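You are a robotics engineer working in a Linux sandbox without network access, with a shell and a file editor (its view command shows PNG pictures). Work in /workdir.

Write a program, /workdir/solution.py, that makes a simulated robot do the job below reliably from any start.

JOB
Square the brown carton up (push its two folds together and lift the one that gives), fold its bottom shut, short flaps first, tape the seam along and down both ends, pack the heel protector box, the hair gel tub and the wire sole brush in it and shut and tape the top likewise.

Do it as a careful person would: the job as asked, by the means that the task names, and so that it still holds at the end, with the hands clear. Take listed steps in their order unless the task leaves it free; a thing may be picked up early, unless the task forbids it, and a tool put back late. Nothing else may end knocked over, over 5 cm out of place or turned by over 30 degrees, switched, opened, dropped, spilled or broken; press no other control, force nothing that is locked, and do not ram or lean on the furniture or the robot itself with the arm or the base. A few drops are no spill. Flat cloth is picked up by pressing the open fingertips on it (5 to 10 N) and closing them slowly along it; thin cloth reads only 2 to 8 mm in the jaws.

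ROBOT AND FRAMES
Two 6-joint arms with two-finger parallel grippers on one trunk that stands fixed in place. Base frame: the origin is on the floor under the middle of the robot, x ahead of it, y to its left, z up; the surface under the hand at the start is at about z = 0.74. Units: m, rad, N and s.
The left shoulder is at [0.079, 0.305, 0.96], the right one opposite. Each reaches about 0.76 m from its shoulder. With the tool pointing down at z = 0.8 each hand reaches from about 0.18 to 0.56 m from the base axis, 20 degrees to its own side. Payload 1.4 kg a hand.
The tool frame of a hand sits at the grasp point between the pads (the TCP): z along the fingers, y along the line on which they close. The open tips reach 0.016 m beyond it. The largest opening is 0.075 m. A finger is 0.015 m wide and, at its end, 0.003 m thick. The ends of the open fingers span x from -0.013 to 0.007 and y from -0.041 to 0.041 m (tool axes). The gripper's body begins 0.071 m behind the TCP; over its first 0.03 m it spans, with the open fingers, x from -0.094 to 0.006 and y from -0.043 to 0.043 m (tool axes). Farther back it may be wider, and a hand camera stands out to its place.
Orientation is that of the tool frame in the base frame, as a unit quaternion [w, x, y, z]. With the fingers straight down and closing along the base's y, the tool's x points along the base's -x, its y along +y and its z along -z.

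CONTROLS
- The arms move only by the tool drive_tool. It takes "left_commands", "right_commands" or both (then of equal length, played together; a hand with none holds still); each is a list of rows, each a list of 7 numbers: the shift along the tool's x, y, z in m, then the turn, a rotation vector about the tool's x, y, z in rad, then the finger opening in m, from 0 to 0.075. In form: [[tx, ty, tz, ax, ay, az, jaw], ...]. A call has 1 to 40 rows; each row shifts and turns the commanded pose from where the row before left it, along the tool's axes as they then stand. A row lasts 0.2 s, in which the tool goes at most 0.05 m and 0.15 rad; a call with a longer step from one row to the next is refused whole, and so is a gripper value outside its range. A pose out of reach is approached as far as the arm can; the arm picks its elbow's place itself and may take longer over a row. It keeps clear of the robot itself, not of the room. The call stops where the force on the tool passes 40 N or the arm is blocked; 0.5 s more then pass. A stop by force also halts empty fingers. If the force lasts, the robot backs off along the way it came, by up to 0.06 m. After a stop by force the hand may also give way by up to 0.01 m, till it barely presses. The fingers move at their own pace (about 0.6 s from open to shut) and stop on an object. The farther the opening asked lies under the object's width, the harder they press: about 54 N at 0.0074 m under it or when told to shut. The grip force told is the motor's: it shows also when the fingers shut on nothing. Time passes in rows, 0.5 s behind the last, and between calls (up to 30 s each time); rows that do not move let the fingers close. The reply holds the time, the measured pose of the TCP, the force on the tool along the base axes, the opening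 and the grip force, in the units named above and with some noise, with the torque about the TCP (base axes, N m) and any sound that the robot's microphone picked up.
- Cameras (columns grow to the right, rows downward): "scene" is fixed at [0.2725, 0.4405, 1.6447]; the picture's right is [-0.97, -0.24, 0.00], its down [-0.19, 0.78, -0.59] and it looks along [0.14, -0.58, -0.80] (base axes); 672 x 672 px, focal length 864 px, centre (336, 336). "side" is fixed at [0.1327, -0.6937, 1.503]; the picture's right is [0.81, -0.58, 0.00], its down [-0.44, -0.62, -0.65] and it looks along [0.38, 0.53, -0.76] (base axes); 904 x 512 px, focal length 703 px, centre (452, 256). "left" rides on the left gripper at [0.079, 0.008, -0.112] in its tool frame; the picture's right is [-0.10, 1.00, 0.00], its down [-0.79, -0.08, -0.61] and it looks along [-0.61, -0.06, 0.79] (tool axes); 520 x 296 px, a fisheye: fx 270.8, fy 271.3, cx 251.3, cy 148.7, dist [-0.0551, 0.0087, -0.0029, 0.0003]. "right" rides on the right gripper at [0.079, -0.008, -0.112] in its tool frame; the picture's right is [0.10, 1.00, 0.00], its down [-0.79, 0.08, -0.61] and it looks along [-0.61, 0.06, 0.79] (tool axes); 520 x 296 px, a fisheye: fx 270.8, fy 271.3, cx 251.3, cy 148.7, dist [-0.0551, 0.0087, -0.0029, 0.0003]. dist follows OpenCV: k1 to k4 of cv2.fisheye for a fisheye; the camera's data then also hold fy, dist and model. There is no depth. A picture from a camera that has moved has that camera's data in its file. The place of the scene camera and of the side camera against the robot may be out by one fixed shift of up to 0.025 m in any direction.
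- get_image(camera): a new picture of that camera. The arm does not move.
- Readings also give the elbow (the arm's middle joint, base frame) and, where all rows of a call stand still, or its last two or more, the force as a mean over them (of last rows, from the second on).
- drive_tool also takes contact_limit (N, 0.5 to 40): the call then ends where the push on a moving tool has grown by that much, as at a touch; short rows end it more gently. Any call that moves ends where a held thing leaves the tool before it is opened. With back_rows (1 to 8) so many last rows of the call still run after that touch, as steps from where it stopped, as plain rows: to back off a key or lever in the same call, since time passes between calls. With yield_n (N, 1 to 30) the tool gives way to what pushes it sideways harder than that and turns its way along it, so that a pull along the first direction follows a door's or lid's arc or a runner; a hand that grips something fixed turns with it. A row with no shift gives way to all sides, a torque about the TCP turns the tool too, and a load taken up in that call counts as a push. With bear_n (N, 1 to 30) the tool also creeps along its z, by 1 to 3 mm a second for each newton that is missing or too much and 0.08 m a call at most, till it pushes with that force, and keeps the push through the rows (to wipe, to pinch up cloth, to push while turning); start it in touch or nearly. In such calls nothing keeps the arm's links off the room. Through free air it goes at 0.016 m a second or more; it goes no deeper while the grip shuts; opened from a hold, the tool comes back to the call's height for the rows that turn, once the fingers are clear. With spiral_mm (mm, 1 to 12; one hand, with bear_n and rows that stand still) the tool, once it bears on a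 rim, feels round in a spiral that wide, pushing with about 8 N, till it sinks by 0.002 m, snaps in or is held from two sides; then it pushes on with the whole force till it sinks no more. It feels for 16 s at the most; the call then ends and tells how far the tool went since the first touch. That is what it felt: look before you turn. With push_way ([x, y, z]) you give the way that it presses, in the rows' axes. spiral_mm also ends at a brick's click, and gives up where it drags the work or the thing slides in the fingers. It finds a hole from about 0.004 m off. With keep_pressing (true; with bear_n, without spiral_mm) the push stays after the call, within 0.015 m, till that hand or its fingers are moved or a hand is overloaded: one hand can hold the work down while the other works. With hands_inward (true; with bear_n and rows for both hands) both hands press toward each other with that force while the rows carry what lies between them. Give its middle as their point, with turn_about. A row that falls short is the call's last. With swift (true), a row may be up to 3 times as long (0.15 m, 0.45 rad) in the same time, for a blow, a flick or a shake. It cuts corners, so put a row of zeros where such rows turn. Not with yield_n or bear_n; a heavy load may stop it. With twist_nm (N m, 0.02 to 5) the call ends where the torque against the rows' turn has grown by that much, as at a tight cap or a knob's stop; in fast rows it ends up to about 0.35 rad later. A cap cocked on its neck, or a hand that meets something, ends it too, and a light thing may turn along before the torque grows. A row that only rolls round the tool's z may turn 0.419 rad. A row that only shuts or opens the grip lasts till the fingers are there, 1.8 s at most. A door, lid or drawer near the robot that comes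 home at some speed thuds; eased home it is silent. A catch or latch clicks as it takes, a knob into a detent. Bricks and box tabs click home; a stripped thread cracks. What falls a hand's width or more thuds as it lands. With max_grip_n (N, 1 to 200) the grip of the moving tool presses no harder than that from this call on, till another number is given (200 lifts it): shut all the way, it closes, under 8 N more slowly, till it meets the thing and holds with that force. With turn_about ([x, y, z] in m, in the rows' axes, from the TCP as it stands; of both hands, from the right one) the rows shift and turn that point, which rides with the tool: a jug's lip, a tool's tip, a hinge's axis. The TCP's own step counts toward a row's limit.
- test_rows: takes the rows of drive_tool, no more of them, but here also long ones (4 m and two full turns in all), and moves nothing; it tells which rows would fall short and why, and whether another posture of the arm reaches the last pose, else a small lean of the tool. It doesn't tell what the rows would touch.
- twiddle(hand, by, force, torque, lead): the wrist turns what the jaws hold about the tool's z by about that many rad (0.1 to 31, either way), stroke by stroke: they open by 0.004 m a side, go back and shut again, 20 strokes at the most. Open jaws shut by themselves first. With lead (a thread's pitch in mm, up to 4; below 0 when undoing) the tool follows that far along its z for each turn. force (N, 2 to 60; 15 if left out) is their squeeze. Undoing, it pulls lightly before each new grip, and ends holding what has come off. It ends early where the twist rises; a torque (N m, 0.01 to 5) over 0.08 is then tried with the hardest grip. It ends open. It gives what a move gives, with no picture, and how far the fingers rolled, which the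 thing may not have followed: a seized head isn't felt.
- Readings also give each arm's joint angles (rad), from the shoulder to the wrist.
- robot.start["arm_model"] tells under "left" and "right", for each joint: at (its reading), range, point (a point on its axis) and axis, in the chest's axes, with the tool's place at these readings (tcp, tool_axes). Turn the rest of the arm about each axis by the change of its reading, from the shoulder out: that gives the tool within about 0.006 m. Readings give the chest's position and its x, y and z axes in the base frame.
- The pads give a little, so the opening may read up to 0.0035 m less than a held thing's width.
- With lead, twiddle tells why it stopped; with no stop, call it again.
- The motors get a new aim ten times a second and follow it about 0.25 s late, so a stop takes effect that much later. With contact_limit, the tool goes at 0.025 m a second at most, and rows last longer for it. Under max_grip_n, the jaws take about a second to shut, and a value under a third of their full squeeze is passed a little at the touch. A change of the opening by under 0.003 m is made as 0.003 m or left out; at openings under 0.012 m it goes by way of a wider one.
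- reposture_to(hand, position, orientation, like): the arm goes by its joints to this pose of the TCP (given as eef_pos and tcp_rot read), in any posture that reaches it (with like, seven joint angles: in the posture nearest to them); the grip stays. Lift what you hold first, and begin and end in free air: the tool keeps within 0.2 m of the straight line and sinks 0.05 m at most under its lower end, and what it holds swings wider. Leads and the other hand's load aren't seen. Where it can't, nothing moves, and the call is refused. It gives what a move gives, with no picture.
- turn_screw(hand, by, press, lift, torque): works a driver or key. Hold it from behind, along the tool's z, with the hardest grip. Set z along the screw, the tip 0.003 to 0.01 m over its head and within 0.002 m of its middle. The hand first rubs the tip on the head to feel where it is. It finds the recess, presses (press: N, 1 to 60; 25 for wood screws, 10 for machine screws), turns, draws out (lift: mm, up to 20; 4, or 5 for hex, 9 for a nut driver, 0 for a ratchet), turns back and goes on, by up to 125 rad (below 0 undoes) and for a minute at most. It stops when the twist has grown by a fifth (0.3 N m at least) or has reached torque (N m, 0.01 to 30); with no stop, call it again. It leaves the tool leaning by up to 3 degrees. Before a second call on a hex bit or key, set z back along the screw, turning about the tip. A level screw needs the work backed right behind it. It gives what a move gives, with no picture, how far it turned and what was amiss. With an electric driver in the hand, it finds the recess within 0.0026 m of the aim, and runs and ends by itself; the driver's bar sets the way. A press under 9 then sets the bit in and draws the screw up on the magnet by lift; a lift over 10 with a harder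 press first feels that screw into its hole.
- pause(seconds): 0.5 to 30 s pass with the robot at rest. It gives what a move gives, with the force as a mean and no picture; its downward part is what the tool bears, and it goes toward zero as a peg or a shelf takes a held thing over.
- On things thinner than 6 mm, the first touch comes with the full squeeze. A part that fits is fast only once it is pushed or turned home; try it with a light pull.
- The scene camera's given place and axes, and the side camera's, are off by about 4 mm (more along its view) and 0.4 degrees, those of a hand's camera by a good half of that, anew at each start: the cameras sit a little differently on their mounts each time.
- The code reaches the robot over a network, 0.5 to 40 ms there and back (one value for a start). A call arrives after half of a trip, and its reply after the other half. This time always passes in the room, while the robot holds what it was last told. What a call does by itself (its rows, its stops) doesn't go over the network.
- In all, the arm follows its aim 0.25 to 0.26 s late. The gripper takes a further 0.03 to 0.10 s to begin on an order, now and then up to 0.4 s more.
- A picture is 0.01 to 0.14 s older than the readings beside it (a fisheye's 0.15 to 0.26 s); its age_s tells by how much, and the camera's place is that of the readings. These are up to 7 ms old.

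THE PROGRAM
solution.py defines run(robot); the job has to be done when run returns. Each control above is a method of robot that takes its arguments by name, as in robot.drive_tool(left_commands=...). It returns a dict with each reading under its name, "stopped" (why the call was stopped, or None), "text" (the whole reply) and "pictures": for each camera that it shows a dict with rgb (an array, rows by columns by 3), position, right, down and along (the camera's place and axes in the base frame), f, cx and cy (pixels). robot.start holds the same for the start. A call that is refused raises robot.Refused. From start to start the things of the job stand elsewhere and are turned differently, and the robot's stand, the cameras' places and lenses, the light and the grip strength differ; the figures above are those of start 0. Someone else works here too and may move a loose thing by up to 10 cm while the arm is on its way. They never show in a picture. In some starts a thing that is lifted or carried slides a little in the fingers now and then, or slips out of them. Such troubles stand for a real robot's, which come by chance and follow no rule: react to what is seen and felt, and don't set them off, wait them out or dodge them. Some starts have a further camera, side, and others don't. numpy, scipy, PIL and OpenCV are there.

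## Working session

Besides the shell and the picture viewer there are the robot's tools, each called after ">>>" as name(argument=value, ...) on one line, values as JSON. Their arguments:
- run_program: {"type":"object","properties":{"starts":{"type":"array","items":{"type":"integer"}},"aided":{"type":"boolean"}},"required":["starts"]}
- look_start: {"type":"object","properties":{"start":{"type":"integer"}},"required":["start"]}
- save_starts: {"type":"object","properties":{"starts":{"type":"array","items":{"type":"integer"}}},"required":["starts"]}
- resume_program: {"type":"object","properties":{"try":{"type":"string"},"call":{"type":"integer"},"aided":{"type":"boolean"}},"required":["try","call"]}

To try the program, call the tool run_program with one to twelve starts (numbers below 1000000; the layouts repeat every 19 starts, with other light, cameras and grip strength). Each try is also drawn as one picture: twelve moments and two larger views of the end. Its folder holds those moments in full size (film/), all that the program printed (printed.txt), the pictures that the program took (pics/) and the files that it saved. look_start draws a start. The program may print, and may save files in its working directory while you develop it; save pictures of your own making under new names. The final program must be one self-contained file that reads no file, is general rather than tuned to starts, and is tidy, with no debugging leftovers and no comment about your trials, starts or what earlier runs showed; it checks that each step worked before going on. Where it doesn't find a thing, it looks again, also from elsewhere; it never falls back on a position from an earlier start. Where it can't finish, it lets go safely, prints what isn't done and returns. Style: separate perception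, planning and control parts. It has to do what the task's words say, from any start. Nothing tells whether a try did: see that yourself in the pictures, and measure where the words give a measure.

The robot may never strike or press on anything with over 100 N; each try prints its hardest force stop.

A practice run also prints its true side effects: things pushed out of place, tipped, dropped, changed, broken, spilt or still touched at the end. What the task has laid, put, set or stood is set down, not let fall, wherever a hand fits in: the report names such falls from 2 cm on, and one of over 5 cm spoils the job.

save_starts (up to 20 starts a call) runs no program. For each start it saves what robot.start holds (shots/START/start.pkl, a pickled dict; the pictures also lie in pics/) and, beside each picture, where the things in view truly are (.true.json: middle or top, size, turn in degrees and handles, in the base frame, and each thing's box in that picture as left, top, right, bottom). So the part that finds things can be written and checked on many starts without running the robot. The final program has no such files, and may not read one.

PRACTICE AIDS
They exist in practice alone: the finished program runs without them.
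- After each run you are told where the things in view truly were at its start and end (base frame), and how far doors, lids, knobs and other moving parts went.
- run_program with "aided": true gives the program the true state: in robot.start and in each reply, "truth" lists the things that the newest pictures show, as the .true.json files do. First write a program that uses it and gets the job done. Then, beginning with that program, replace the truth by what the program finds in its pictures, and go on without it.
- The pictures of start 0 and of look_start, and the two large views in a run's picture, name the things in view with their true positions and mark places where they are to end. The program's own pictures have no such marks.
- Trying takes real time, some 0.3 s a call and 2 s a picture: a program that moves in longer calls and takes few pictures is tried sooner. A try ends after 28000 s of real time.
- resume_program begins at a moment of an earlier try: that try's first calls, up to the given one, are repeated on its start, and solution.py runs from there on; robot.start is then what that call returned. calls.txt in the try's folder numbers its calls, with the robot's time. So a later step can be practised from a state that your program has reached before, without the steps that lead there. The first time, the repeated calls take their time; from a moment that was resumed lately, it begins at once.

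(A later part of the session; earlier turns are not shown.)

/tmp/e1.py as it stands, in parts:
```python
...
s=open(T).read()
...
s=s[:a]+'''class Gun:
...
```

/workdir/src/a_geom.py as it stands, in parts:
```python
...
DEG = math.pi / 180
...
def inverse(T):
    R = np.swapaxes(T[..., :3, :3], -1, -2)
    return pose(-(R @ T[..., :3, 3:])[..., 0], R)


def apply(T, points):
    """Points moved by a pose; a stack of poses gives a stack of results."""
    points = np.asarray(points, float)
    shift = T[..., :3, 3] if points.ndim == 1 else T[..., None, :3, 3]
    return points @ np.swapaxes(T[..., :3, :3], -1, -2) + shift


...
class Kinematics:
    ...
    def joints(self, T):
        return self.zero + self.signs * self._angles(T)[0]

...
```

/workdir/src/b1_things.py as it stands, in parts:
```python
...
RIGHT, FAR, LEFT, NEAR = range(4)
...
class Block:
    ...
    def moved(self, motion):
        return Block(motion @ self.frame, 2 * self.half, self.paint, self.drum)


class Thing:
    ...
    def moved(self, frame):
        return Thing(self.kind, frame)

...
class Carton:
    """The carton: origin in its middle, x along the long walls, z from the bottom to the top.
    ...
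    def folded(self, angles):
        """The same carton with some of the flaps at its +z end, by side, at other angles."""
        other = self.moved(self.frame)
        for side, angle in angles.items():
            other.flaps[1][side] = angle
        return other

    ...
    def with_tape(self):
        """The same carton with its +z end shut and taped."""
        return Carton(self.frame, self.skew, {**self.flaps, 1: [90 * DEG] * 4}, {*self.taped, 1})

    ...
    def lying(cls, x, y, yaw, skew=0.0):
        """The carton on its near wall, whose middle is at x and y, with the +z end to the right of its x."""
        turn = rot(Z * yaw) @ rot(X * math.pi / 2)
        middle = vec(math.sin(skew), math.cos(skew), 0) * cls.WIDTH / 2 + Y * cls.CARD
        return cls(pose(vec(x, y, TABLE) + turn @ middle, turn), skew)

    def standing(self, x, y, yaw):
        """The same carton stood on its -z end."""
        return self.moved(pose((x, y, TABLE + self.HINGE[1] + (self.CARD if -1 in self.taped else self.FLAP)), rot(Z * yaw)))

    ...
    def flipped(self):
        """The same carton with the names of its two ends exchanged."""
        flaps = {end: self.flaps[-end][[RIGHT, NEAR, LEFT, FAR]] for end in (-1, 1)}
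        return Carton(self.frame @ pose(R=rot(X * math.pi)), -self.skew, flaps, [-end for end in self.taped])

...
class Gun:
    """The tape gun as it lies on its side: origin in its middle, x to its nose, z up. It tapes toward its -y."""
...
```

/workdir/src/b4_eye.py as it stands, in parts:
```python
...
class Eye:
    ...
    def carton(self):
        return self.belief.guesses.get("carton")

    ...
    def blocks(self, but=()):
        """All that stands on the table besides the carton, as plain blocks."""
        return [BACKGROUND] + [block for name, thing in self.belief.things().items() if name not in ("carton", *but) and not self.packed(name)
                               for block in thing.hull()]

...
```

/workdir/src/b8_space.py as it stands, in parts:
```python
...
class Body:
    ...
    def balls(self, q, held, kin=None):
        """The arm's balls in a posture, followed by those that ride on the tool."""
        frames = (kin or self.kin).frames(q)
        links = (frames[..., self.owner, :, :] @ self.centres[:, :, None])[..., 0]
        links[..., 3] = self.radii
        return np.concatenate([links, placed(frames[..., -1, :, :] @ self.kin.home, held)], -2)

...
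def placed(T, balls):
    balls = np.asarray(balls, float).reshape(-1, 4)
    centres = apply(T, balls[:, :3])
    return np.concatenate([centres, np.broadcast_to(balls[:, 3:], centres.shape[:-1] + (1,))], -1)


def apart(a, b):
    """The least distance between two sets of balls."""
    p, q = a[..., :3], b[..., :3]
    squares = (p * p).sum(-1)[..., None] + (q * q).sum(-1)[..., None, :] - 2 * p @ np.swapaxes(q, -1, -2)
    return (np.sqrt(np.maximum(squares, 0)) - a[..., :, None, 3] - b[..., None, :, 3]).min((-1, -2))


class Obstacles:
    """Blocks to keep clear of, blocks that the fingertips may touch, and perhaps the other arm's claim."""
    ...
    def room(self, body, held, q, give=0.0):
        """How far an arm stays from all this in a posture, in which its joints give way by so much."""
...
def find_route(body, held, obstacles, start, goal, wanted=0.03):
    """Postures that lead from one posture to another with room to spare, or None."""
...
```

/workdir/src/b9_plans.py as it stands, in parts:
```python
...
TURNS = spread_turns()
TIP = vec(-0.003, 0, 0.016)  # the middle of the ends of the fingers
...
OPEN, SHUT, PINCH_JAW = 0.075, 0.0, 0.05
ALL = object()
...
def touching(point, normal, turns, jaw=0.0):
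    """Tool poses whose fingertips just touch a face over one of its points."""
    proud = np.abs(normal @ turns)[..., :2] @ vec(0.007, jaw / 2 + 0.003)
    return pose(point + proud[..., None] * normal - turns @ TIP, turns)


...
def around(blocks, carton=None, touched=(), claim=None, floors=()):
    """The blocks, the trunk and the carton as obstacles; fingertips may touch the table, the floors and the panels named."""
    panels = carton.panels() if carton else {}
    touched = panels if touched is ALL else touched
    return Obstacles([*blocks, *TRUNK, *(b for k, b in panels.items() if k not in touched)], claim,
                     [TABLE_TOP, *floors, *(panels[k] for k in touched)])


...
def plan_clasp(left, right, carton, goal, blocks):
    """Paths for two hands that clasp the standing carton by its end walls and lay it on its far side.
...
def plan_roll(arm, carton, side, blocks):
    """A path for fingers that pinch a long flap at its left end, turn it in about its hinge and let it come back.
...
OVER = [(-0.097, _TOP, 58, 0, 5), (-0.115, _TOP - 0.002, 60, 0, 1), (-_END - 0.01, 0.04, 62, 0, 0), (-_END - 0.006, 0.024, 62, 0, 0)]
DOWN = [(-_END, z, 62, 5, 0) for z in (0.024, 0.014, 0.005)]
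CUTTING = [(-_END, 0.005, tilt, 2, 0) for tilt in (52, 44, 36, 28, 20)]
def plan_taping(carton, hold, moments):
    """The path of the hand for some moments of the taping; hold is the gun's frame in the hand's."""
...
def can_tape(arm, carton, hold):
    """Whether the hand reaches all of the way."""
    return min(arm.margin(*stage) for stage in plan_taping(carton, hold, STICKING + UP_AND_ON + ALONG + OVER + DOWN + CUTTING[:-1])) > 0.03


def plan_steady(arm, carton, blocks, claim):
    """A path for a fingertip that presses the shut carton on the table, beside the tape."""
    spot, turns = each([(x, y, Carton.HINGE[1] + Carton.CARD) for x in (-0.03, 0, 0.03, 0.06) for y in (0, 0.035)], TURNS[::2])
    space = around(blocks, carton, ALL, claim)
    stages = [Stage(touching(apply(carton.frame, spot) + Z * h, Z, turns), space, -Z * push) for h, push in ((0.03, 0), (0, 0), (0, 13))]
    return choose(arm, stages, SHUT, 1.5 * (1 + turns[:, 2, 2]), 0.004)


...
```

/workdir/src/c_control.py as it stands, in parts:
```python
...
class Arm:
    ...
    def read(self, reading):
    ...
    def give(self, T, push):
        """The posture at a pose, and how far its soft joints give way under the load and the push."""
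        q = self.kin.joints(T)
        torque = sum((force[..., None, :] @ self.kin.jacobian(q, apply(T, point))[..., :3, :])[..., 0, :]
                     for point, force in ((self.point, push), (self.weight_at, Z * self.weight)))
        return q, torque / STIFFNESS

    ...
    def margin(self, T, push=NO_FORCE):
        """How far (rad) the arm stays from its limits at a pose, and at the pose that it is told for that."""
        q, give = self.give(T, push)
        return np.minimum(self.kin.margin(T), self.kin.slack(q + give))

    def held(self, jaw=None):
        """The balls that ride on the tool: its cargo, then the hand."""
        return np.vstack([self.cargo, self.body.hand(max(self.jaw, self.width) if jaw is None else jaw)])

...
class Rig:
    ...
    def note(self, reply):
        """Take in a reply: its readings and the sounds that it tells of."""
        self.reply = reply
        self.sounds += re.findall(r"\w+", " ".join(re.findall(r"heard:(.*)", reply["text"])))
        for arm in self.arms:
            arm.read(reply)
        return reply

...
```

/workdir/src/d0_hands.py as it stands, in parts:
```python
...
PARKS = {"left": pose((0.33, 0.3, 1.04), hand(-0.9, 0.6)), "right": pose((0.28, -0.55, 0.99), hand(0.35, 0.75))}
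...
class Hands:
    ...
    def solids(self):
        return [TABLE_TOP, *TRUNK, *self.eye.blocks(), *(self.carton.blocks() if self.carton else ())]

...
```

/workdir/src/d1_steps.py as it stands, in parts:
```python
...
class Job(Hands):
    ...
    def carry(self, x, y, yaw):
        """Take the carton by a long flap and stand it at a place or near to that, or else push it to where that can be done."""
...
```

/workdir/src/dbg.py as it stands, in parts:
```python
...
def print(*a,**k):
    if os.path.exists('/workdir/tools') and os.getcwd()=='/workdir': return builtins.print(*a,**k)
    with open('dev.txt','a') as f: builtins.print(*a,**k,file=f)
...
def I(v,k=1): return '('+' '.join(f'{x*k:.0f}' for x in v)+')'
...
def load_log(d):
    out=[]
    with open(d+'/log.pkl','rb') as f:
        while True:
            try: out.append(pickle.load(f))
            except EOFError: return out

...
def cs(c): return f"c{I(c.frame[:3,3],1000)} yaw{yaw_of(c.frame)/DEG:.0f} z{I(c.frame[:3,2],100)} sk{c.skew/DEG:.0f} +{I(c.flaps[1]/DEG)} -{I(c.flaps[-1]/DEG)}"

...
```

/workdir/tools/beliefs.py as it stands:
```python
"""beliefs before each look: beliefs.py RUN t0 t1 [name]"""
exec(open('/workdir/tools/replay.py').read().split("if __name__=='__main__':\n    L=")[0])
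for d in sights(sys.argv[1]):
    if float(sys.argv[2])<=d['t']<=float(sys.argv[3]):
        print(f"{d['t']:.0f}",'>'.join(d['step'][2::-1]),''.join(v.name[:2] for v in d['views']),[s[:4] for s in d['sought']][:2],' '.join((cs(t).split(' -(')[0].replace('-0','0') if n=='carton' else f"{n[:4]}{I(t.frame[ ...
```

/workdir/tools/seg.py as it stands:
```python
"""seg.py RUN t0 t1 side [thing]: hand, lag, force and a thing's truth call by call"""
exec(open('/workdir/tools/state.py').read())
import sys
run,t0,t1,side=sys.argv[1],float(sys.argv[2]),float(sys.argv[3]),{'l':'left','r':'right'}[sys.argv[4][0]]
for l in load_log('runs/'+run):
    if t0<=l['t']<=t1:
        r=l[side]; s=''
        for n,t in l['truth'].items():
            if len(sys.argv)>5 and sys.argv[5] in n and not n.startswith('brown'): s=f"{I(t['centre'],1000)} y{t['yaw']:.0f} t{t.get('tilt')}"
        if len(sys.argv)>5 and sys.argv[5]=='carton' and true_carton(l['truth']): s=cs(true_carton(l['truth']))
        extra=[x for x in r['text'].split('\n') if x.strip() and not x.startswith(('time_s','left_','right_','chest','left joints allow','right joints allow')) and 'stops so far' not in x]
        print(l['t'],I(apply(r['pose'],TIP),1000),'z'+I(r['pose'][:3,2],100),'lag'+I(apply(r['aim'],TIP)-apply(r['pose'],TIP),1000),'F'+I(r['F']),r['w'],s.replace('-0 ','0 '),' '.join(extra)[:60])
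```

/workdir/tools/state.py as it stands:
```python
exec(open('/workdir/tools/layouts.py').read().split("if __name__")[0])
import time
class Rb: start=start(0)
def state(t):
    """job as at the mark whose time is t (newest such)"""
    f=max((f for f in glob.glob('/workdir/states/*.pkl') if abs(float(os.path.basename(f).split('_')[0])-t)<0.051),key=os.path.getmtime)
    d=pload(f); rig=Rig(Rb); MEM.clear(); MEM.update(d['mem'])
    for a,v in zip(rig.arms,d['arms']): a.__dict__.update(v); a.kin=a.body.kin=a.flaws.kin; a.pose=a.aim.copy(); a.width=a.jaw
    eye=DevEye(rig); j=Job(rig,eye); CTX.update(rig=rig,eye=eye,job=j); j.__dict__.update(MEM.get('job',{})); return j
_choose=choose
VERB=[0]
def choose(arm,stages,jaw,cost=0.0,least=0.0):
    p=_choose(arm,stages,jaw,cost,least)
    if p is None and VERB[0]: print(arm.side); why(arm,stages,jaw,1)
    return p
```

View /workdir/runs/112_start63/film.png

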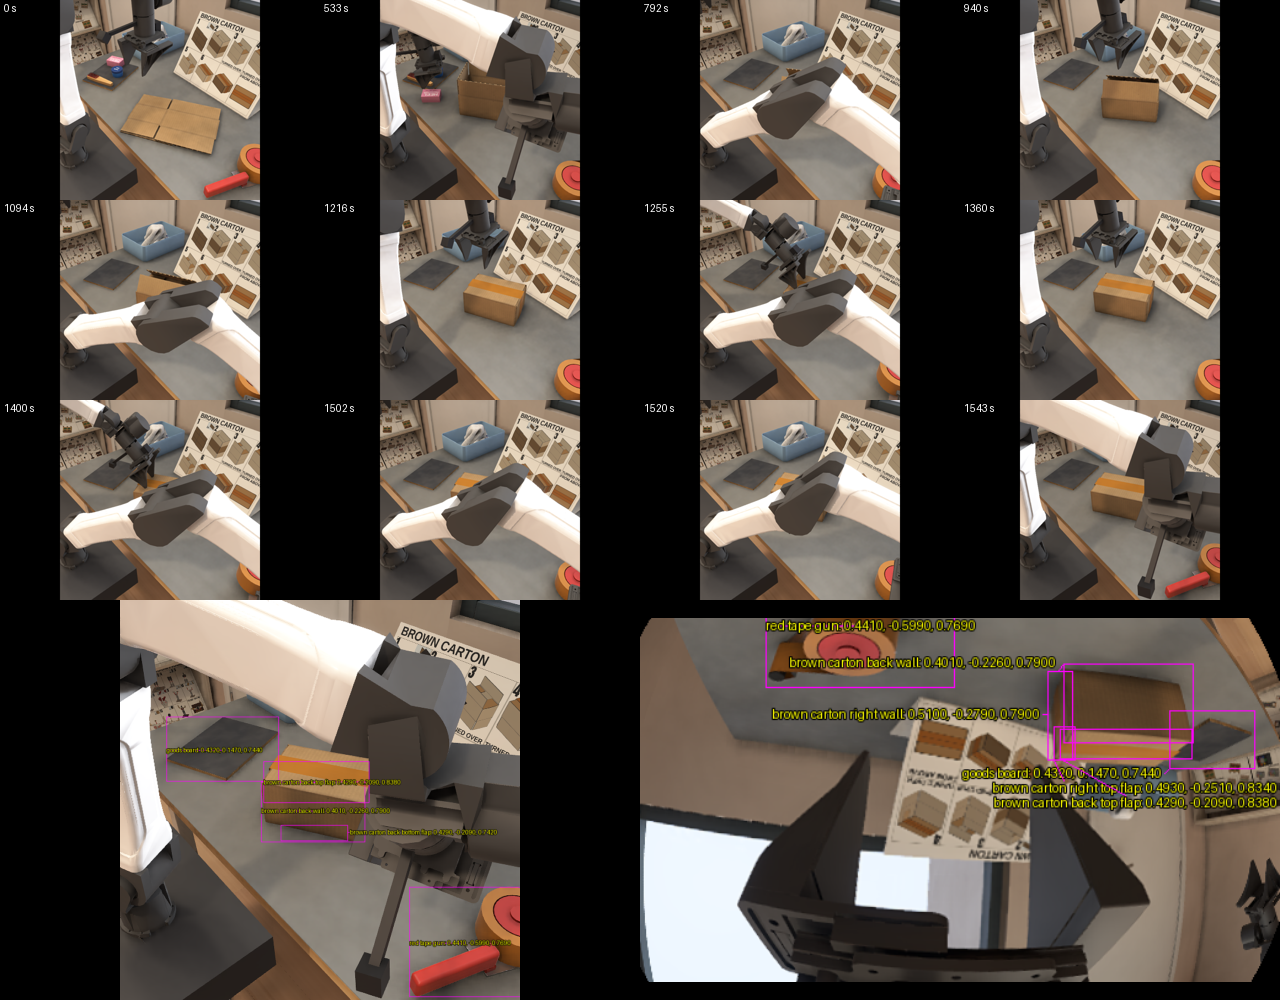

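```bash
cd /workdir && python3 tools/seg.py 112_start63 1024 1047 r | cut -c1-200; python3 - <<'E'
exec(open('/workdir/tools/state.py').read())
for l in load_log('runs/112_start63'):
    if 1044<l['t']<1045: print([x for x in l['right']['text'].split('\n') if 'reach' in x])
E
cat src/b8_space.py | sed -n 1,157p; cat > tmp/steady.py <<'E'
exec(open('/workdir/tools/state.py').read())
j=state(1084.3); L,R=j.rig.arms; print(I(L.flaws.numbers[3:6]/DEG),I(R.flaws.numbers[3:6]/DEG))
hold=inverse(Gun.TAPING[0]); R.carry(placed(hold,Gun.balls),Gun.weight,apply(hold,Gun.heavy_at)); R.jaw=R.width=0.022
for x,y,yaw in ((473,-212,-65),(486,-236,-64),(466,-199,-58),(470,-220,-55),(440,-210,-56),(440,-210,-66),(470,-220,-45)):
    c=j.carton.standing(x/1000,y/1000,yaw*DEG).with_tape()
    claim=R.claim(plan_taping(c,hold,OVER[-1:]+DOWN+CUTTING[:-1]),Gun.girth); VERB[0]=1
    p=plan_steady(L,c,j.eye.blocks(),claim); print(x,y,yaw,p and (L.note,I(apply(inverse(c.frame),apply(p[1][0],TIP)),1000),I(p[1][0][:3,2],100)),can_tape(R,c,hold))
E
python3 tmp/steady.py
```

```text
1027.3 (603 -358 976) z(80 54 -27) lag(-0 -0 0) F(5 -2 -3) 0.0218  
1028.4 (585 -335 976) z(81 52 -27) lag(1 1 -0) F(4 -2 -4) 0.0218  
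1030.1 (583 -331 978) z(80 53 -28) lag(0 1 -1) F(5 -6 -3) 0.0218  heard: rip
1031.0 (582 -329 989) z(81 52 -27) lag(1 -1 3) F(3 -6 -5) 0.0218  heard: rip
1031.9 (582 -330 1007) z(81 52 -28) lag(0 -0 1) F(2 -4 -6) 0.0218  
1032.8 (583 -330 1019) z(80 52 -28) lag(-0 -1 1) F(2 -5 -6) 0.0218  
1034.1 (580 -325 1033) z(79 55 -28) lag(3 -6 2) F(-1 0 -8) 0.0218  
1035.6 (557 -298 1056) z(86 45 -25) lag(-4 10 -12) F(2 -2 -2) 0.0218  
1036.5 (557 -297 1057) z(85 46 -24) lag(-4 9 -14) F(5 -3 -2) 0.0218  
1038.8 (553 -292 1032) z(84 47 -29) lag(-7 15 11) F(7 -6 2) 0.0218  
1039.8 (551 -289 1032) z(84 47 -28) lag(-5 11 11) F(4 -8 1) 0.0218  
1041.3 (540 -268 1028) z(85 45 -27) lag(-6 8 15) F(10 -8 -3) 0.0218  
1042.0 (538 -267 1027) z(84 46 -27) lag(-4 7 16) F(8 -6 -1) 0.0218  
1043.2 (528 -256 1030) z(85 44 -28) lag(-8 17 13) F(10 -9 -6) 0.0226  
1043.9 (526 -253 1031) z(86 44 -28) lag(-6 14 12) F(11 -9 -6) 0.0226  


# =============================================================================
# Planning: the room that the arms need
# =============================================================================

class Body:
    """The links and the hand of one arm as balls: rows of x, y, z and radius."""

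    UPRIGHT = vec(0, 0, math.pi / 2, 0, math.pi / 2, 0)
    # Link, and the ball's place ahead of and above the shoulder in the upright posture.
    LINKS = [(0, -0.02, -0.055, 0.06), (0, 0, 0, 0.05), (1, 0, 0.09, 0.04), (1, 0, 0.18, 0.04), (1, 0, 0.264, 0.052), (2, 0.05, 0.315, 0.048),
             (2, 0.11, 0.324, 0.036), (2, 0.155, 0.324, 0.036), (2, 0.2, 0.324, 0.036), (2, 0.245, 0.324, 0.046),
             (3, 0.315, 0.372, 0.038), (4, 0.319, 0.324, 0.038)]
    PALM = ([(-0.044, 0, -0.128, 0.033), (0.08, 0, -0.114, 0.018), (0.045, 0, -0.12, 0.008), (0.015, 0, -0.125, 0.008)]
            + [(x, y, -0.084, 0.019) for x in (-0.077, -0.044, -0.011) for y in (-0.026, 0, 0.026)]
            + [(-0.088, y, -0.076, 0.009) for y in (-0.037, -0.012, 0.012, 0.037)])
    FINGER = np.array([(-0.003, 0.002, 0.011, 0.005), (-0.0035, 0.0025, 0.0055, 0.006), (-0.004, 0.003, 0.0, 0.007),
                       (-0.006, 0.004, -0.0075, 0.008), (-0.008, 0.005, -0.015, 0.009), (-0.0085, 0.006, -0.024, 0.01),
                       (-0.009, 0.007, -0.033, 0.011), (-0.026, 0.007, -0.036, 0.011), (-0.0105, 0.008, -0.045, 0.012),
                       (-0.012, 0.009, -0.056, 0.013), (-0.04, 0.009, -0.056, 0.013), (-0.068, 0.009, -0.06, 0.013)])
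    FIXED = 2  # so many of the first balls stay where they are
    ENDS = 14  # so many of the last balls are the slim ends of the two fingers
    # The robot keeps its links and its hand so much farther from the other arm.
    GUARD = vec(*[0.008] * 10, 0.026, 0.01), np.full(len(PALM) + 2 * len(FINGER), -0.005)

    def __init__(self, kin):
        self.kin = self.nominal = kin
        back = [inverse(T) for T in kin.frames(self.UPRIGHT)]
        shoulder = apply(inverse(back[0]), kin.points[1])
        self.owner = [link[0] for link in self.LINKS]
        self.centres = np.array([(*apply(back[i], shoulder + vec(x, 0, z)), 1) for i, x, z, _ in self.LINKS])
        self.radii = [link[3] for link in self.LINKS]

    def hand(self, jaw):
        fingers = np.stack([(self.FINGER + vec(0, jaw / 2, 0, 0)) * vec(1, s, 1, 1) for s in (1, -1)], 1)
        return np.vstack([self.PALM, fingers[::-1].reshape(-1, 4)])

    def balls(self, q, held, kin=None):
        """The arm's balls in a posture, followed by those that ride on the tool."""
        frames = (kin or self.kin).frames(q)
        links = (frames[..., self.owner, :, :] @ self.centres[:, :, None])[..., 0]
        links[..., 3] = self.radii
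        return np.concatenate([links, placed(frames[..., -1, :, :] @ self.kin.home, held)], -2)

    def reckoned(self, q, held):
        """The balls that the robot itself keeps off the other arm in a posture told; it knows of no flaws and no cargo."""
        links, hand = self.GUARD
        balls = self.balls(q, held, self.nominal)
        balls[..., 3] += np.concatenate([links, np.full(len(held) - len(hand), -1), hand])
        return balls


def placed(T, balls):
    balls = np.asarray(balls, float).reshape(-1, 4)
    centres = apply(T, balls[:, :3])
    return np.concatenate([centres, np.broadcast_to(balls[:, 3:], centres.shape[:-1] + (1,))], -1)


def apart(a, b):
    """The least distance between two sets of balls."""
    p, q = a[..., :3], b[..., :3]
    squares = (p * p).sum(-1)[..., None] + (q * q).sum(-1)[..., None, :] - 2 * p @ np.swapaxes(q, -1, -2)
    return (np.sqrt(np.maximum(squares, 0)) - a[..., :, None, 3] - b[..., None, :, 3]).min((-1, -2))


class Obstacles:
    """Blocks to keep clear of, blocks that the fingertips may touch, and perhaps the other arm's claim."""

    ARM_GAP = 0.006

    def __init__(self, blocks, claim=None, touched=()):
        self.count = len(blocks)
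        blocks = [*blocks, *touched]
        back = inverse(np.array([b.frame for b in blocks]))
        self.turns, self.shifts = back[:, :3, :3].reshape(-1, 3).T, back[:, :3, 3].ravel()
        self.halves = np.array([b.half for b in blocks]).ravel()
        self.claim = claim

    def distances(self, balls):
        """Rows for the balls, columns for the blocks."""
        d = np.abs(balls[..., :3] @ self.turns + self.shifts) - self.halves
        x, y, z = d[..., 0::3], d[..., 1::3], d[..., 2::3]
        outside = np.sqrt(np.maximum(x, 0) ** 2 + np.maximum(y, 0) ** 2 + np.maximum(z, 0) ** 2)
        d = outside + np.minimum(np.maximum(np.maximum(x, y), z), 0) - balls[..., 3:]
        d[..., -Body.ENDS:, self.count:] = np.inf
        return d

    def room(self, body, held, q, give=0.0):
        """How far an arm stays from all this in a posture, in which its joints give way by so much."""
        balls = body.balls(q, held)
        room = self.distances(balls[..., Body.FIXED:, :]).min((-1, -2))
        if self.claim is None:
            return room
        return np.minimum(room, np.minimum(apart(balls, self.claim[0]), apart(body.reckoned(q + give, held), self.claim[1])) - self.ARM_GAP)


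def background(balls):
    """The back of the table, where other things may stand, brought as near as some balls leave room for."""
    low = balls[balls[..., 2] - balls[..., 3] < TABLE + BACKGROUND.half[2] + 0.03]
    front = max([0.57, *(low[:, 0] + low[:, 3])]) + 0.03
    return Block(pose((front + BACKGROUND.half[0], 0, TABLE)), 2 * BACKGROUND.half)


def find_route(body, held, obstacles, start, goal, wanted=0.03):
    """Postures that lead from one posture to another with room to spare, or None."""
    kin = body.kin
    low, high = np.minimum(kin.limits[:, 0] + 0.1, np.minimum(start, goal)), np.maximum(kin.limits[:, 1] - 0.1, np.maximum(start, goal))
    low[2] = min(0.5, start[2], goal[2])
    weights = vec(0.45, 0.45, 0.35, 0.2, 0.17, 0.08)
    ends = [(q, obstacles.room(body, held, q) - 0.002) for q in (start, goal)]
    rng = np.random.default_rng(0)

    def length(a, b):
        return np.linalg.norm((a - b) * weights, axis=-1)

    def fits(q):
        need = min(wanted, *(room + 0.15 * length(q, end) for end, room in ends))
        return obstacles.room(body, held, q) >= need and math.dist(apply(kin.forward(q), kin.centre)[:2], kin.base[:2]) > 0.1

    def clear(a, b):
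        count = math.ceil(length(a, b) / 0.012)
        return all(fits(a + (b - a) * k / count) for k in rng.permutation(count) + 1)

    def chain(tree, i):
        return [] if i is None else chain(tree, tree[1][i]) + [tree[0][i]]

    if clear(start, goal):
        return [start, goal]
    trees = [([start], [None]), ([goal], [None])]
    for attempt in range(1500):
        (nodes, parents), (others, _) = trees[attempt % 2], trees[1 - attempt % 2]
        spread = 0.25 + attempt / 1000
        target = np.clip(start + rng.uniform(-0.1, 1.1) * (goal - start) + rng.normal(0, spread, 6), low, high)
        near = int(length(np.array(nodes), target).argmin())
        q = nodes[near] + (target - nodes[near]) * min(1.0, rng.uniform(0.04, 0.2) / max(length(nodes[near], target), 1e-9))
        if not clear(nodes[near], q):
            continue
        nodes.append(q)
        parents.append(near)
        meet = int(length(np.array(others), q).argmin())
        if clear(q, others[meet]):
            i, j = (len(nodes) - 1, meet) if attempt % 2 == 0 else (meet, len(nodes) - 1)
            route = chain(trees[0], i) + chain(trees[1], j)[::-1]
            break
    else:
        return None
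    for _ in range(40):
        i, j = sorted(rng.integers(0, len(route) - 1, 2))
        a, b = (route[k] + rng.uniform() * (route[k + 1] - route[k]) for k in (i, j))
        if i < j and clear(a, b):
            route = route[:i + 1] + [a, b] + route[j + 1:]
    short = [0]
    while short[-1] < len(route) - 1:
        short.append(next(k for k in range(len(route) - 1, short[-1], -1)
                          if k == short[-1] + 1 or clear(route[short[-1]], route[k])))
    return [route[k] for k in short]
(-4 3 -2) (-1 -1 -3)
left
 z (-17 -97 -16) x (-92 22 -34) rooms (-38 -41 -41) ball,block 33 13 (4)
473 -212 -65 None True
left
 z (-0 -99 -16) x (-87 8 -49) rooms (-24 -26 -26) ball,block 33 13 (2)
486 -236 -64 None True
left
 z (-17 -97 -16) x (-92 22 -34) rooms (-12 -12 -12) ball,block 33 13 (32)
466 -199 -58 None True
470 -220 -55 ((0.44, 0.0103, 0.0132), '(-30 35 57)', '(-9 -95 -31)') True
left
 z (-34 -94 0) x (-32 12 -94) rooms (5 7 7) ball,block 33 13 (37)
440 -210 -56 None True
left
 z (-17 -97 16) x (-93 11 -34) rooms (-40 -30 -30) ball,block 33 13 (12)
440 -210 -66 None True
470 -220 -45 ((0.32, 0.0184, 0.0226), '(-30 35 57)', '(4 -81 -59)') True
```

```bash
cd /workdir && cat > tmp/steady.py <<'E'
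exec(open('/workdir/tools/state.py').read())
j=state(1084.3); L,R=j.rig.arms
hold=inverse(Gun.TAPING[0]); R.carry(placed(hold,Gun.balls),Gun.weight,apply(hold,Gun.heavy_at)); R.jaw=R.width=0.022
for x,y,yaw in ((473,-212,-65),(466,-199,-58),(470,-220,-55),(440,-210,-56),(440,-210,-62)):
    c=j.carton.standing(x/1000,y/1000,yaw*DEG).with_tape()
    claim=R.claim(plan_taping(c,hold,OVER[-1:]+DOWN+CUTTING[:-1]),Gun.girth)
    space=around(j.eye.blocks(),c,ALL,claim); print(x,y,yaw)
    for sy in (0.035,0.05):
        row=[]
        for sx in (-0.085,-0.06,-0.03,0,0.03):
            T=touching(apply(c.frame,(sx,sy,Carton.HINGE[1]+Carton.CARD))+0*TURNS[:,0],Z,TURNS); ok=L.margin(T,-Z*13)>0.05; T=T[ok]
            q,g=L.give(T,-Z*13); room=space.room(L.body,L.held(0),q,g); b=room.argmax()
            row.append(f"{room[b]*1000:.0f}{I(T[b][:3,2],10)} {apart(L.body.balls(q[b],L.held(0)),claim[0])*1000:.0f}")
        print('  ',sy,row)
E
python3 tmp/steady.py; python3 tools/beliefs.py 112_start51 225 300 cart | cut -c1-150; python3 tools/beliefs.py 112_start51 820 900 cart | cut -c1-150; python3 tools/beliefs.py 112_start57 235 270 cart | cut -c1-150;  sed -n '30,40p' runs/112_start63/dev.txt | cut -c1-200
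```

```text
473 -212 -65
   0.035 ['-18(-2 -10 -0) -12', '-22(-2 -10 2) -16', '-38(-0 -10 -2) -32', '-37(-2 -10 2) -31', '-42(2 -8 -6) -36']
   0.05 ['-11(-2 -10 -2) -5', '-21(-2 -10 -2) -15', '-32(-0 -10 -2) -26', '-20(-2 -10 2) -14', '-45(5 -6 -6) -39']
466 -199 -58
   0.035 ['11(-2 -10 -0) 17', '3(-2 -10 -0) 9', '-8(-2 -10 2) -2', '-13(-2 -10 2) -7', '-26(-3 -9 0) -20']
   0.05 ['19(-3 -9 -2) 25', '9(-0 -10 -0) 15', '-2(-0 -10 -2) 4', '-14(-2 -10 2) -8', '-18(-3 -9 0) -12']
470 -220 -55
   0.035 ['13(-3 -9 -2) 19', '19(-3 -9 -2) 27', '13(-2 -10 -2) 19', '3(-3 -9 -2) 9', '-11(-2 -10 -2) -5']
   0.05 ['24(-3 -9 -2) 30', '27(-1 -9 -3) 35', '19(-2 -10 -2) 25', '7(-0 -10 2) 13', '-6(-2 -10 -0) -0']
440 -210 -56
   0.035 ['13(-3 -9 -2) 19', '16(-3 -9 -3) 22', '7(-3 -9 0) 13', '-2(-2 -10 -0) 4', '-9(-2 -10 2) -3']
   0.05 ['25(-3 -9 -2) 31', '23(-3 -9 0) 29', '15(-2 -10 -0) 21', '9(-2 -10 2) 15', '-3(-0 -10 -0) 3']
440 -210 -62
   0.035 ['-0(-1 -7 -7) 6', '-11(-3 -9 -3) -5', '-10(-2 -10 2) -4', '-24(-3 -9 2) -18', '-32(-2 -10 2) -26']
   0.05 ['5(-1 -7 -7) 11', '-5(-3 -9 -3) 1', '-5(-2 -10 2) 1', '-15(-3 -9 2) -9', '-26(-0 -10 -0) -20']
249 inspect>find>view scsileri ['cart'] c(433 -208 853) yaw-52 z(1 -1 100) sk3 +(85 -5 97 38)
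264 in_place>nudge>reach scsile [] c(427 -205 854) yaw-51 z(0 1 100) sk3 +(80 -5 92 35)
273 inspect>find>view scsileri ['cart'] c(433 -214 854) yaw-55 z(0 0 100) sk3 +(79 -6 93 36)
279 fold_long_flap>take_long_flap>reach scsile [] c(433 -212 854) yaw-53 z(0 1 100) sk3 +(80 -5 92 35)
295 inspect>find>view scsileri ['cart'] c(433 -211 854) yaw-53 z(0 -1 100) sk3 +(80 38 94 36)
822 inspect>find>view scsileri ['cart'] c(469 -213 790) yaw-54 z(0 -1 100) sk0 +(86 38 86 37)
834 tape>take>reach scsiri [] c(472 -216 789) yaw-53 z(0 0 100) sk0 +(84 38 86 35)
837 shut>tape>take scsiri [] c(471 -215 789) yaw-53 z(0 0 100) sk0 +(84 37 86 35)
847 tape>clamp>reach scsile [] c(472 -215 789) yaw-53 z(0 0 100) sk0 +(84 37 86 35)
859 tape>clamp>glance scsileri [] c(472 -216 789) yaw-53 z(0 0 100) sk0 +(90 90 90 90)
880 achieve>let_go>put scsiri [] c(472 -214 789) yaw-54 z(3 0 100) sk1 +(90 89 70 91)
890 inspect>find>view scsileri ['cart'] c(473 -217 790) yaw-54 z(2 0 100) sk0 +(86 51 70 48)
899 tape>take>reach scsiri [] c(474 -218 790) yaw-53 z(1 0 100) sk0 +(86 50 83 48)
257 inspect>find>view scsileri ['cart'] c(434 -207 852) yaw-52 z(0 -1 100) sk3 +(85 -4 93 38)
<t412.8 c388> Done: shutting and taping the bottom
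nudge left (3, 0.074, np.float64(0.06)) c(469 -194 854) yaw-68 z(-0 -1 100) sk1 +(90 90 90 90) -(0 1 2 1)
[nudged] ?
<t431.7 c402> clasp c(440 -220 809) yaw-100 z(98 -17 -0) sk-0 +(90 90 90 90) -(0 1 0 1) (0.36, 0.02, 0.0232) (0.27, 0.0141, 0.0202)
A step did not work: the left arm has no free way
   @t434.4 turn_over>tip_over>reach>approach>travel 
[again] ?
<t450.0 c416> clasp c(440 -220 809) yaw-100 z(98 -17 -0) sk1 +(90 90 90 90) -(-1 1 1 0) (0.4, 0.0226, 0.0227) (0.14, 0.0197, 0.0203)
[tipped] ?
<t481.9 c443> place (470 -220 -55)
carry left c(470 -220 792) yaw-55 z(0 0 100) sk-0 +(0 -0 -1 1) -(90 90 90 90) (0.53, 0.021, 0.028)
```

```bash
cd /workdir && grep -n "def shut" -B1 -A4 src/b1_things.py; cat > tmp/t.py <<'E'
exec(open('/workdir/tools/state.py').read())
j=state(431.7); L,R=j.rig.arms; c=j.carton; blocks=j.eye.blocks()
goal=c.moved(Carton.lying(0.44,-0.22,-100*DEG).flipped().frame)
p=plan_clasp(L,R,c,goal.frame,blocks); print('left at',I(L.aim[:3,3],1000),I(L.aim[:3,2],100),'goal',I(p[L][0][0][:3,3],1000),I(p[L][0][0][:3,2],100),I(L.kin.joints(L.aim),100),I(L.kin.joints(p[L][0][0]),100))
R.aim=p[R][0][0]; held=L.held(OPEN); ob=Obstacles(j.solids(),R.claim())
for st in (L.aim,PARKS['left']):
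    ends=L.kin.joints(np.array([st,p[L][0][0]])); t0=time.time()
    print([round(float(ob.room(L.body,held,q)),4) for q in ends],find_route(L.body,held,ob,*ends) is not None,round(time.time()-t0,1))
print('--- roll')
j=state(250.5); L,R=j.rig.arms; VERB[0]=1; print(cs(j.carton))
print(bool(plan_roll(L,j.carton,FAR,j.eye.blocks())))
VERB[0]=0
for y in (-0.19,-0.205,-0.22,-0.235):
    print(y,[[ (plan_roll(L,j.carton.standing(x,y,a*DEG),FAR,j.eye.blocks()) and L.note[0]) for a in (-50,-56)] for x in (0.425,0.44,0.455)])
E
python3 tmp/t.py
```

```text
102-    @property
103:    def shut(self):
104-        """Whether all flaps of the +z end are down."""
105-        return self.flaps[1].min() > 72 * DEG
106-
107-    @property
left at (343 -43 1065) (31 -37 -87) goal (362 -112 872) (86 -46 -22) (83 49 93 130 149 0) (103 61 221 -92 205 43)
[0.1223, 0.0183] False 1.7
[0.1324, 0.0183] True 0.5
--- roll
c(427 -205 854) yaw-51 z(0 1 100) sk3 +(80 -5 92 35) -(1 -0 0 1)
left
 z (90 -44 -6) x (43 89 -13) rooms (89 66 66 44 26 1 0 -21 0 11 39) ball,block 7 16 (-21)
False
-0.19 [[None, None], [None, None], [None, None]]
-0.205 [[None, None], [None, None], [None, None]]
-0.22 [[None, None], [None, None], [None, None]]
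-0.235 [[None, None], [None, None], [None, None]]
```

```bash
cd /workdir && sed -n 1,150p src/b1_things.py | sed -n '12,101p;120,149p'; grep -n "TRUNK\|^BACKGROUND" src/b1_things.py src/b8_space.py src/a_geom.py | head -5
```

```text
    def __init__(self, frame, size, paint=PLAIN, drum=False):
        self.frame, self.half, self.paint, self.drum = frame, np.asarray(size, float) / 2, paint, drum

    def moved(self, motion):
        return Block(motion @ self.frame, 2 * self.half, self.paint, self.drum)


class Thing:
    """A rigid thing at a place. Its kind has painted parts and, round these, a hull of plain blocks."""

    def __init__(self, kind, frame):
        self.kind, self.frame = kind, frame

    def moved(self, frame):
        return Thing(self.kind, frame)

    def nudged(self, change):
        return self.moved(nudged(self.frame, change))

    def blocks(self):
        return [part.moved(self.frame) for part in self.kind.parts]

    def hull(self):
        return [part.moved(self.frame) for part in self.kind.hull]


TABLE_TOP = Block(pose((0.73, 0, TABLE - 0.05)), (1.0, 2.4, 0.1))
BACKGROUND = Block(pose((0.95, 0, TABLE)), (0.4, 2.4, 0.54))  # the back of the table is left to the other things on it
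TRUNK = [Block(pose((-0.115, 0, 0.58)), (0.6, 1.0, 0.6)), Block(pose((-0.1, 0, 1.2)), (0.2, 0.08, 1.0))]


class Carton:
    """The carton: origin in its middle, x along the long walls, z from the bottom to the top.

    Sides 0 to 3 face +x, +y, -x and -y. The ends are -1 (bottom) and 1 (top). The skew is how far the short walls
    are from square, a flap's angle counts inward from the plane of its wall, and taped lists the ends that are so.
    """

    LENGTH, WIDTH, CARD, FLAP = 0.2, 0.13, 0.0036, 0.066
    HINGE = (0.0443, 0.0482)  # from the middle to the flaps of a short and of a long wall

    def __init__(self, frame, skew=0.0, flaps=None, taped=()):
        self.frame, self.skew, self.taped = frame, skew, tuple(taped)
        self.flaps = {end: np.zeros(4) if flaps is None else np.array(flaps[end], float) for end in (-1, 1)}

    def moved(self, frame):
        return Carton(frame, self.skew, self.flaps, self.taped)

    def nudged(self, change):
        """The carton with its near wall moved by six numbers, its skew changed by the next and its flaps by the rest."""
        other = Carton(np.eye(4), self.skew + change[6], {-1: self.flaps[-1] + change[7:11], 1: self.flaps[1] + change[11:]}, self.taped)
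        return other.moved(nudged(self.wall(NEAR), change) @ inverse(other.wall(NEAR)))

    def folded(self, angles):
        """The same carton with some of the flaps at its +z end, by side, at other angles."""
        other = self.moved(self.frame)
        for side, angle in angles.items():
            other.flaps[1][side] = angle
        return other

    def sheared(self, frame, skew):
        """The same carton at another place and, unless tape keeps it square, at another skew."""
        return Carton(frame, self.skew if self.taped else skew, self.flaps, self.taped)

    def with_tape(self):
        """The same carton with its +z end shut and taped."""
        return Carton(self.frame, self.skew, {**self.flaps, 1: [90 * DEG] * 4}, {*self.taped, 1})

    def without_tape(self):
        """The same carton with the long flaps of its +z end sprung up."""
        return Carton(self.frame, self.skew, self.flaps, set(self.taped) - {1}).folded(dict.fromkeys((NEAR, FAR), SPRUNG))

    def way_of_tape(self):
        """Frames on the seam of the +z end and down both end walls: x along the tape, z outward."""
        top, end = self.HINGE[1] + self.CARD, self.LENGTH / 2 + self.CARD
        return [self.frame @ pose((x, 0, top)) for x in (-0.078, 0, 0.078)] + [
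            self.frame @ pose((end * sign, 0, top - 0.026), rot(Y * sign * 90 * DEG)) for sign in (-1, 1)]

    @classmethod
    def lying(cls, x, y, yaw, skew=0.0):
        """The carton on its near wall, whose middle is at x and y, with the +z end to the right of its x."""
        turn = rot(Z * yaw) @ rot(X * math.pi / 2)
        middle = vec(math.sin(skew), math.cos(skew), 0) * cls.WIDTH / 2 + Y * cls.CARD
        return cls(pose(vec(x, y, TABLE) + turn @ middle, turn), skew)

    def standing(self, x, y, yaw):
        """The same carton stood on its -z end."""
        return self.moved(pose((x, y, TABLE + self.HINGE[1] + (self.CARD if -1 in self.taped else self.FLAP)), rot(Z * yaw)))

        return level.moved(shifted(level.frame, -Z * level.height))

    def ways_to_rest(self):
        """The carton on each of its faces and, unless an end is taped, also lying less square."""
        ways = [self.moved(pose(self.frame[:3, 3], rot(turn * 90 * DEG))).settled() for turn in (0 * X, X, 2 * X, -X, Y, -Y)]
        if not self.taped:
            ways += [Carton.lying(*self.frame[:2, 3], 0, skew * DEG) for skew in (30, 60, 88)]
        return ways

    @property
    def upright(self):
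        return abs(self.frame[2, 2]) > 0.7

    @property
    def flat(self):
        return self.skew > 75 * DEG

    def flipped(self):
        """The same carton with the names of its two ends exchanged."""
        flaps = {end: self.flaps[-end][[RIGHT, NEAR, LEFT, FAR]] for end in (-1, 1)}
        return Carton(self.frame @ pose(R=rot(X * math.pi)), -self.skew, flaps, [-end for end in self.taped])

    def reversed(self):
        """The same carton with the names of its opposite sides exchanged."""
        return Carton(self.frame @ pose(R=rot(Z * math.pi)), self.skew, {end: np.roll(self.flaps[end], 2) for end in (-1, 1)}, self.taped)

    def on_near_wall(self):
        """The same lying carton with its sides so named that it lies on the near one. An open sleeve leans toward its +x."""
        carton = self.flipped() if self.skew < 0 and not self.taped else self
        return carton.reversed() if carton.frame[2, 1] < 0 else carton
src/b1_things.py:40:BACKGROUND = Block(pose((0.95, 0, TABLE)), (0.4, 2.4, 0.54))  # the back of the table is left to the other things on it
src/b1_things.py:41:TRUNK = [Block(pose((-0.115, 0, 0.58)), (0.6, 1.0, 0.6)), Block(pose((-0.1, 0, 1.2)), (0.2, 0.08, 1.0))]
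```

```bash
cd /workdir && cat > tmp/t.py <<'E'
exec(open('/workdir/tools/state.py').read())
for t in (250.5,259.7):
    j=state(t); L,R=j.rig.arms; print(cs(j.carton),I(L.flaws.numbers[3:6]/DEG),len(j.eye.blocks()))
    for near in (35,38,45):
      VERB[0]=1; c=j.carton.folded({NEAR:near*DEG,FAR:-5*DEG}); p=plan_roll(L,c,FAR,j.eye.blocks()); print(near,p and L.note); VERB[0]=0
    for near in (-5,):
      for y in (-0.19,-0.21,-0.23):
        print(y,[[ (plan_roll(L,j.carton.folded({FAR:near*DEG}).standing(x,y,a*DEG),FAR,j.eye.blocks()) and L.note[:2]) for a in (-50,-56)] for x in (0.425,0.44,0.455)])
E
python3 tmp/t.py
```

```text
c(427 -205 854) yaw-51 z(0 1 100) sk3 +(80 -5 92 35) -(1 -0 0 1) (4 -2 -8) 8
left
 z (90 -44 -6) x (43 89 -13) rooms (88 66 66 44 26 1 0 -21 0 11 38) ball,block 7 16 (-21)
35 None
left
 z (90 -44 -6) x (43 89 -13) rooms (86 67 67 46 26 1 -0 -21 -0 10 36) ball,block 7 16 (-21)
38 None
left
 z (90 -44 -6) x (43 89 -13) rooms (81 68 68 45 23 3 -1 -21 -1 11 32) ball,block 7 16 (-21)
45 None
-0.19 [[None, None], [None, None], [None, None]]
-0.21 [[None, None], [None, None], [None, None]]
-0.23 [[None, None], [None, None], [None, None]]
c(433 -201 853) yaw-50 z(-0 0 100) sk3 +(79 -4 92 35) -(0 0 1 1) (-1 2 -1) 8
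left
 z (61 -79 1) x (79 60 -14) rooms (65 66 66 54 38 29 22 3 21 32 34) ball,block 7 16 (3)
35 None
left
 z (61 -79 1) x (79 60 -14) rooms (65 66 66 52 35 26 22 3 21 29 34) ball,block 7 16 (3)
38 None
left
 z (61 -79 1) x (79 60 -14) rooms (65 66 66 47 30 20 20 3 20 23 34) ball,block 7 16 (3)
45 None
-0.19 [[None, (0.13, 0.0062)], [(0.18, 0.0058), (0.12, 0.0193)], [(0.2, 0.015), (0.18, 0.0191)]]
-0.21 [[None, (0.18, 0.0074)], [(0.23, 0.007), (0.21, 0.0169)], [(0.25, 0.0163), (0.23, 0.0191)]]
-0.23 [[None, (0.23, 0.0086)], [(0.28, 0.008), (0.26, 0.0183)], [(0.3, 0.0176), (0.28, 0.0191)]]
```

```bash
cd /workdir && cat > tmp/t.py <<'E'
exec(open('/workdir/tools/state.py').read())
_c=choose
def choose(arm,stages,jaw,cost=0.0,least=0.0):
    m=np.array([arm.margin(s.poses,s.push) for s in stages]); k=np.argsort(-m.min(0))[:3]
    for i in list(k)+[8,27]:
        q=np.array([arm.kin.joints(s.poses[i]) for s in stages]); st=m[:,i].argmin()
        room=min(s.space.room(arm.body,arm.held(jaw),*arm.give(s.poses[i],s.push)) for s in stages)
        print(i,I(m[:,i],100),'q',I(q[st]/DEG),'room',round(room,3))
    return _c(arm,stages,jaw,cost,least)
j=state(250.5); L,R=j.rig.arms; print(I(L.kin.limits[:,0]/DEG),I(L.kin.limits[:,1]/DEG))
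plan_roll(L,j.carton,FAR,j.eye.blocks())
plan_roll(L,j.carton.standing(0.44,-0.21,-56*DEG),FAR,j.eye.blocks())
E
python3 tmp/t.py; sed -n 17,22p runs/112_start51/dev.txt | cut -c1-200
```

```text
(-148 -88 2 -88 2 -118) (173 118 175 88 178 118)
0 (94 109 107 104 102 86 62 32 61 94 88) q (70 45 116 -70 135 -70) room -0.021
1 (88 105 102 99 94 78 56 28 55 86 83) q (69 45 117 -72 132 -70) room -0.022
2 (83 99 98 95 86 71 50 25 49 78 78) q (69 45 119 -74 129 -71) room -0.022
8 (39 45 45 44 38 30 19 8 19 34 26) q (64 44 127 -84 109 -72) room -0.026
27 (-84 -84 -84 -95 -67 -38 -10 -2 -9 -51 -51) q (49 42 131 -82 90 173) room -0.033
0 (106 122 119 111 102 84 59 30 59 93 89) q (66 45 116 -71 127 -71) room -0.021
1 (100 113 113 107 95 77 54 27 53 86 85) q (66 45 118 -72 123 -71) room -0.021
2 (95 104 104 98 87 70 49 24 48 78 77) q (65 45 119 -74 120 -72) room -0.022
8 (45 51 51 48 42 33 22 10 21 37 28) q (59 44 125 -82 100 -73) room -0.025
27 (-87 -86 -86 -93 -65 -37 -9 5 -8 -49 -49) q (44 43 125 -78 81 171) room -0.025
[creased] ?
<t210.8 c200> [trapped] ?
<t250.5 c238>    @t250.5 shut>fold_long_flap>take_long_flap>reach>approach the hands cannot get there
nudge left (2, 0.048100000000000004, np.float64(0.015)) c(434 -214 854) yaw-55 z(0 1 100) sk3 +(80 -5 92 35) -(1 -0 0 1)
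[nudged] ?
<t274.4 c256> [rolled] ?
```

```bash
cd /workdir && cat >> tmp/t.py <<'E'
print('----'); print(I(L.flaws.numbers,1000))
j=state(274.4); L,R=j.rig.arms; print(cs(j.carton)); print(I(L.flaws.numbers,1000))
p=plan_roll(L,j.carton,FAR,j.eye.blocks()); print(p and L.note)
if p: print(I(L.body.balls(L.kin.joints(p[7][0]),L.held(0.01))[9],1000))
E
python3 tmp/t.py | sed -n '/----/,$p'; ls states | grep "^250.5"
```

```text
----
(-9 8 5 71 -37 -144 -0 -2 1 -5 -19 5 14 -1 -2 -1 2 -3 1)
c(433 -212 854) yaw-53 z(-0 1 100) sk3 +(80 -5 92 35) -(1 -0 0 1)
(-9 8 4 72 -37 -142 -0 -2 1 -6 -21 5 14 -1 -1 -1 3 -3 0)
0 (99 115 112 108 103 86 62 32 61 94 90) q (69 46 114 -69 132 -70) room -0.023
1 (94 109 108 104 95 78 56 29 55 86 86) q (68 46 116 -71 129 -71) room -0.023
2 (89 100 100 96 87 71 50 26 50 79 77) q (67 45 117 -73 126 -71) room -0.024
8 (41 47 47 45 40 31 21 9 21 35 27) q (62 44 125 -83 106 -73) room -0.027
27 (-85 -84 -84 -95 -66 -38 -9 1 -9 -50 -50) q (47 43 128 -80 88 172) room -0.036
None
250.5_0.3066_-0.0597_1.0744_0.2795_-0.558_0.9908.pkl
```

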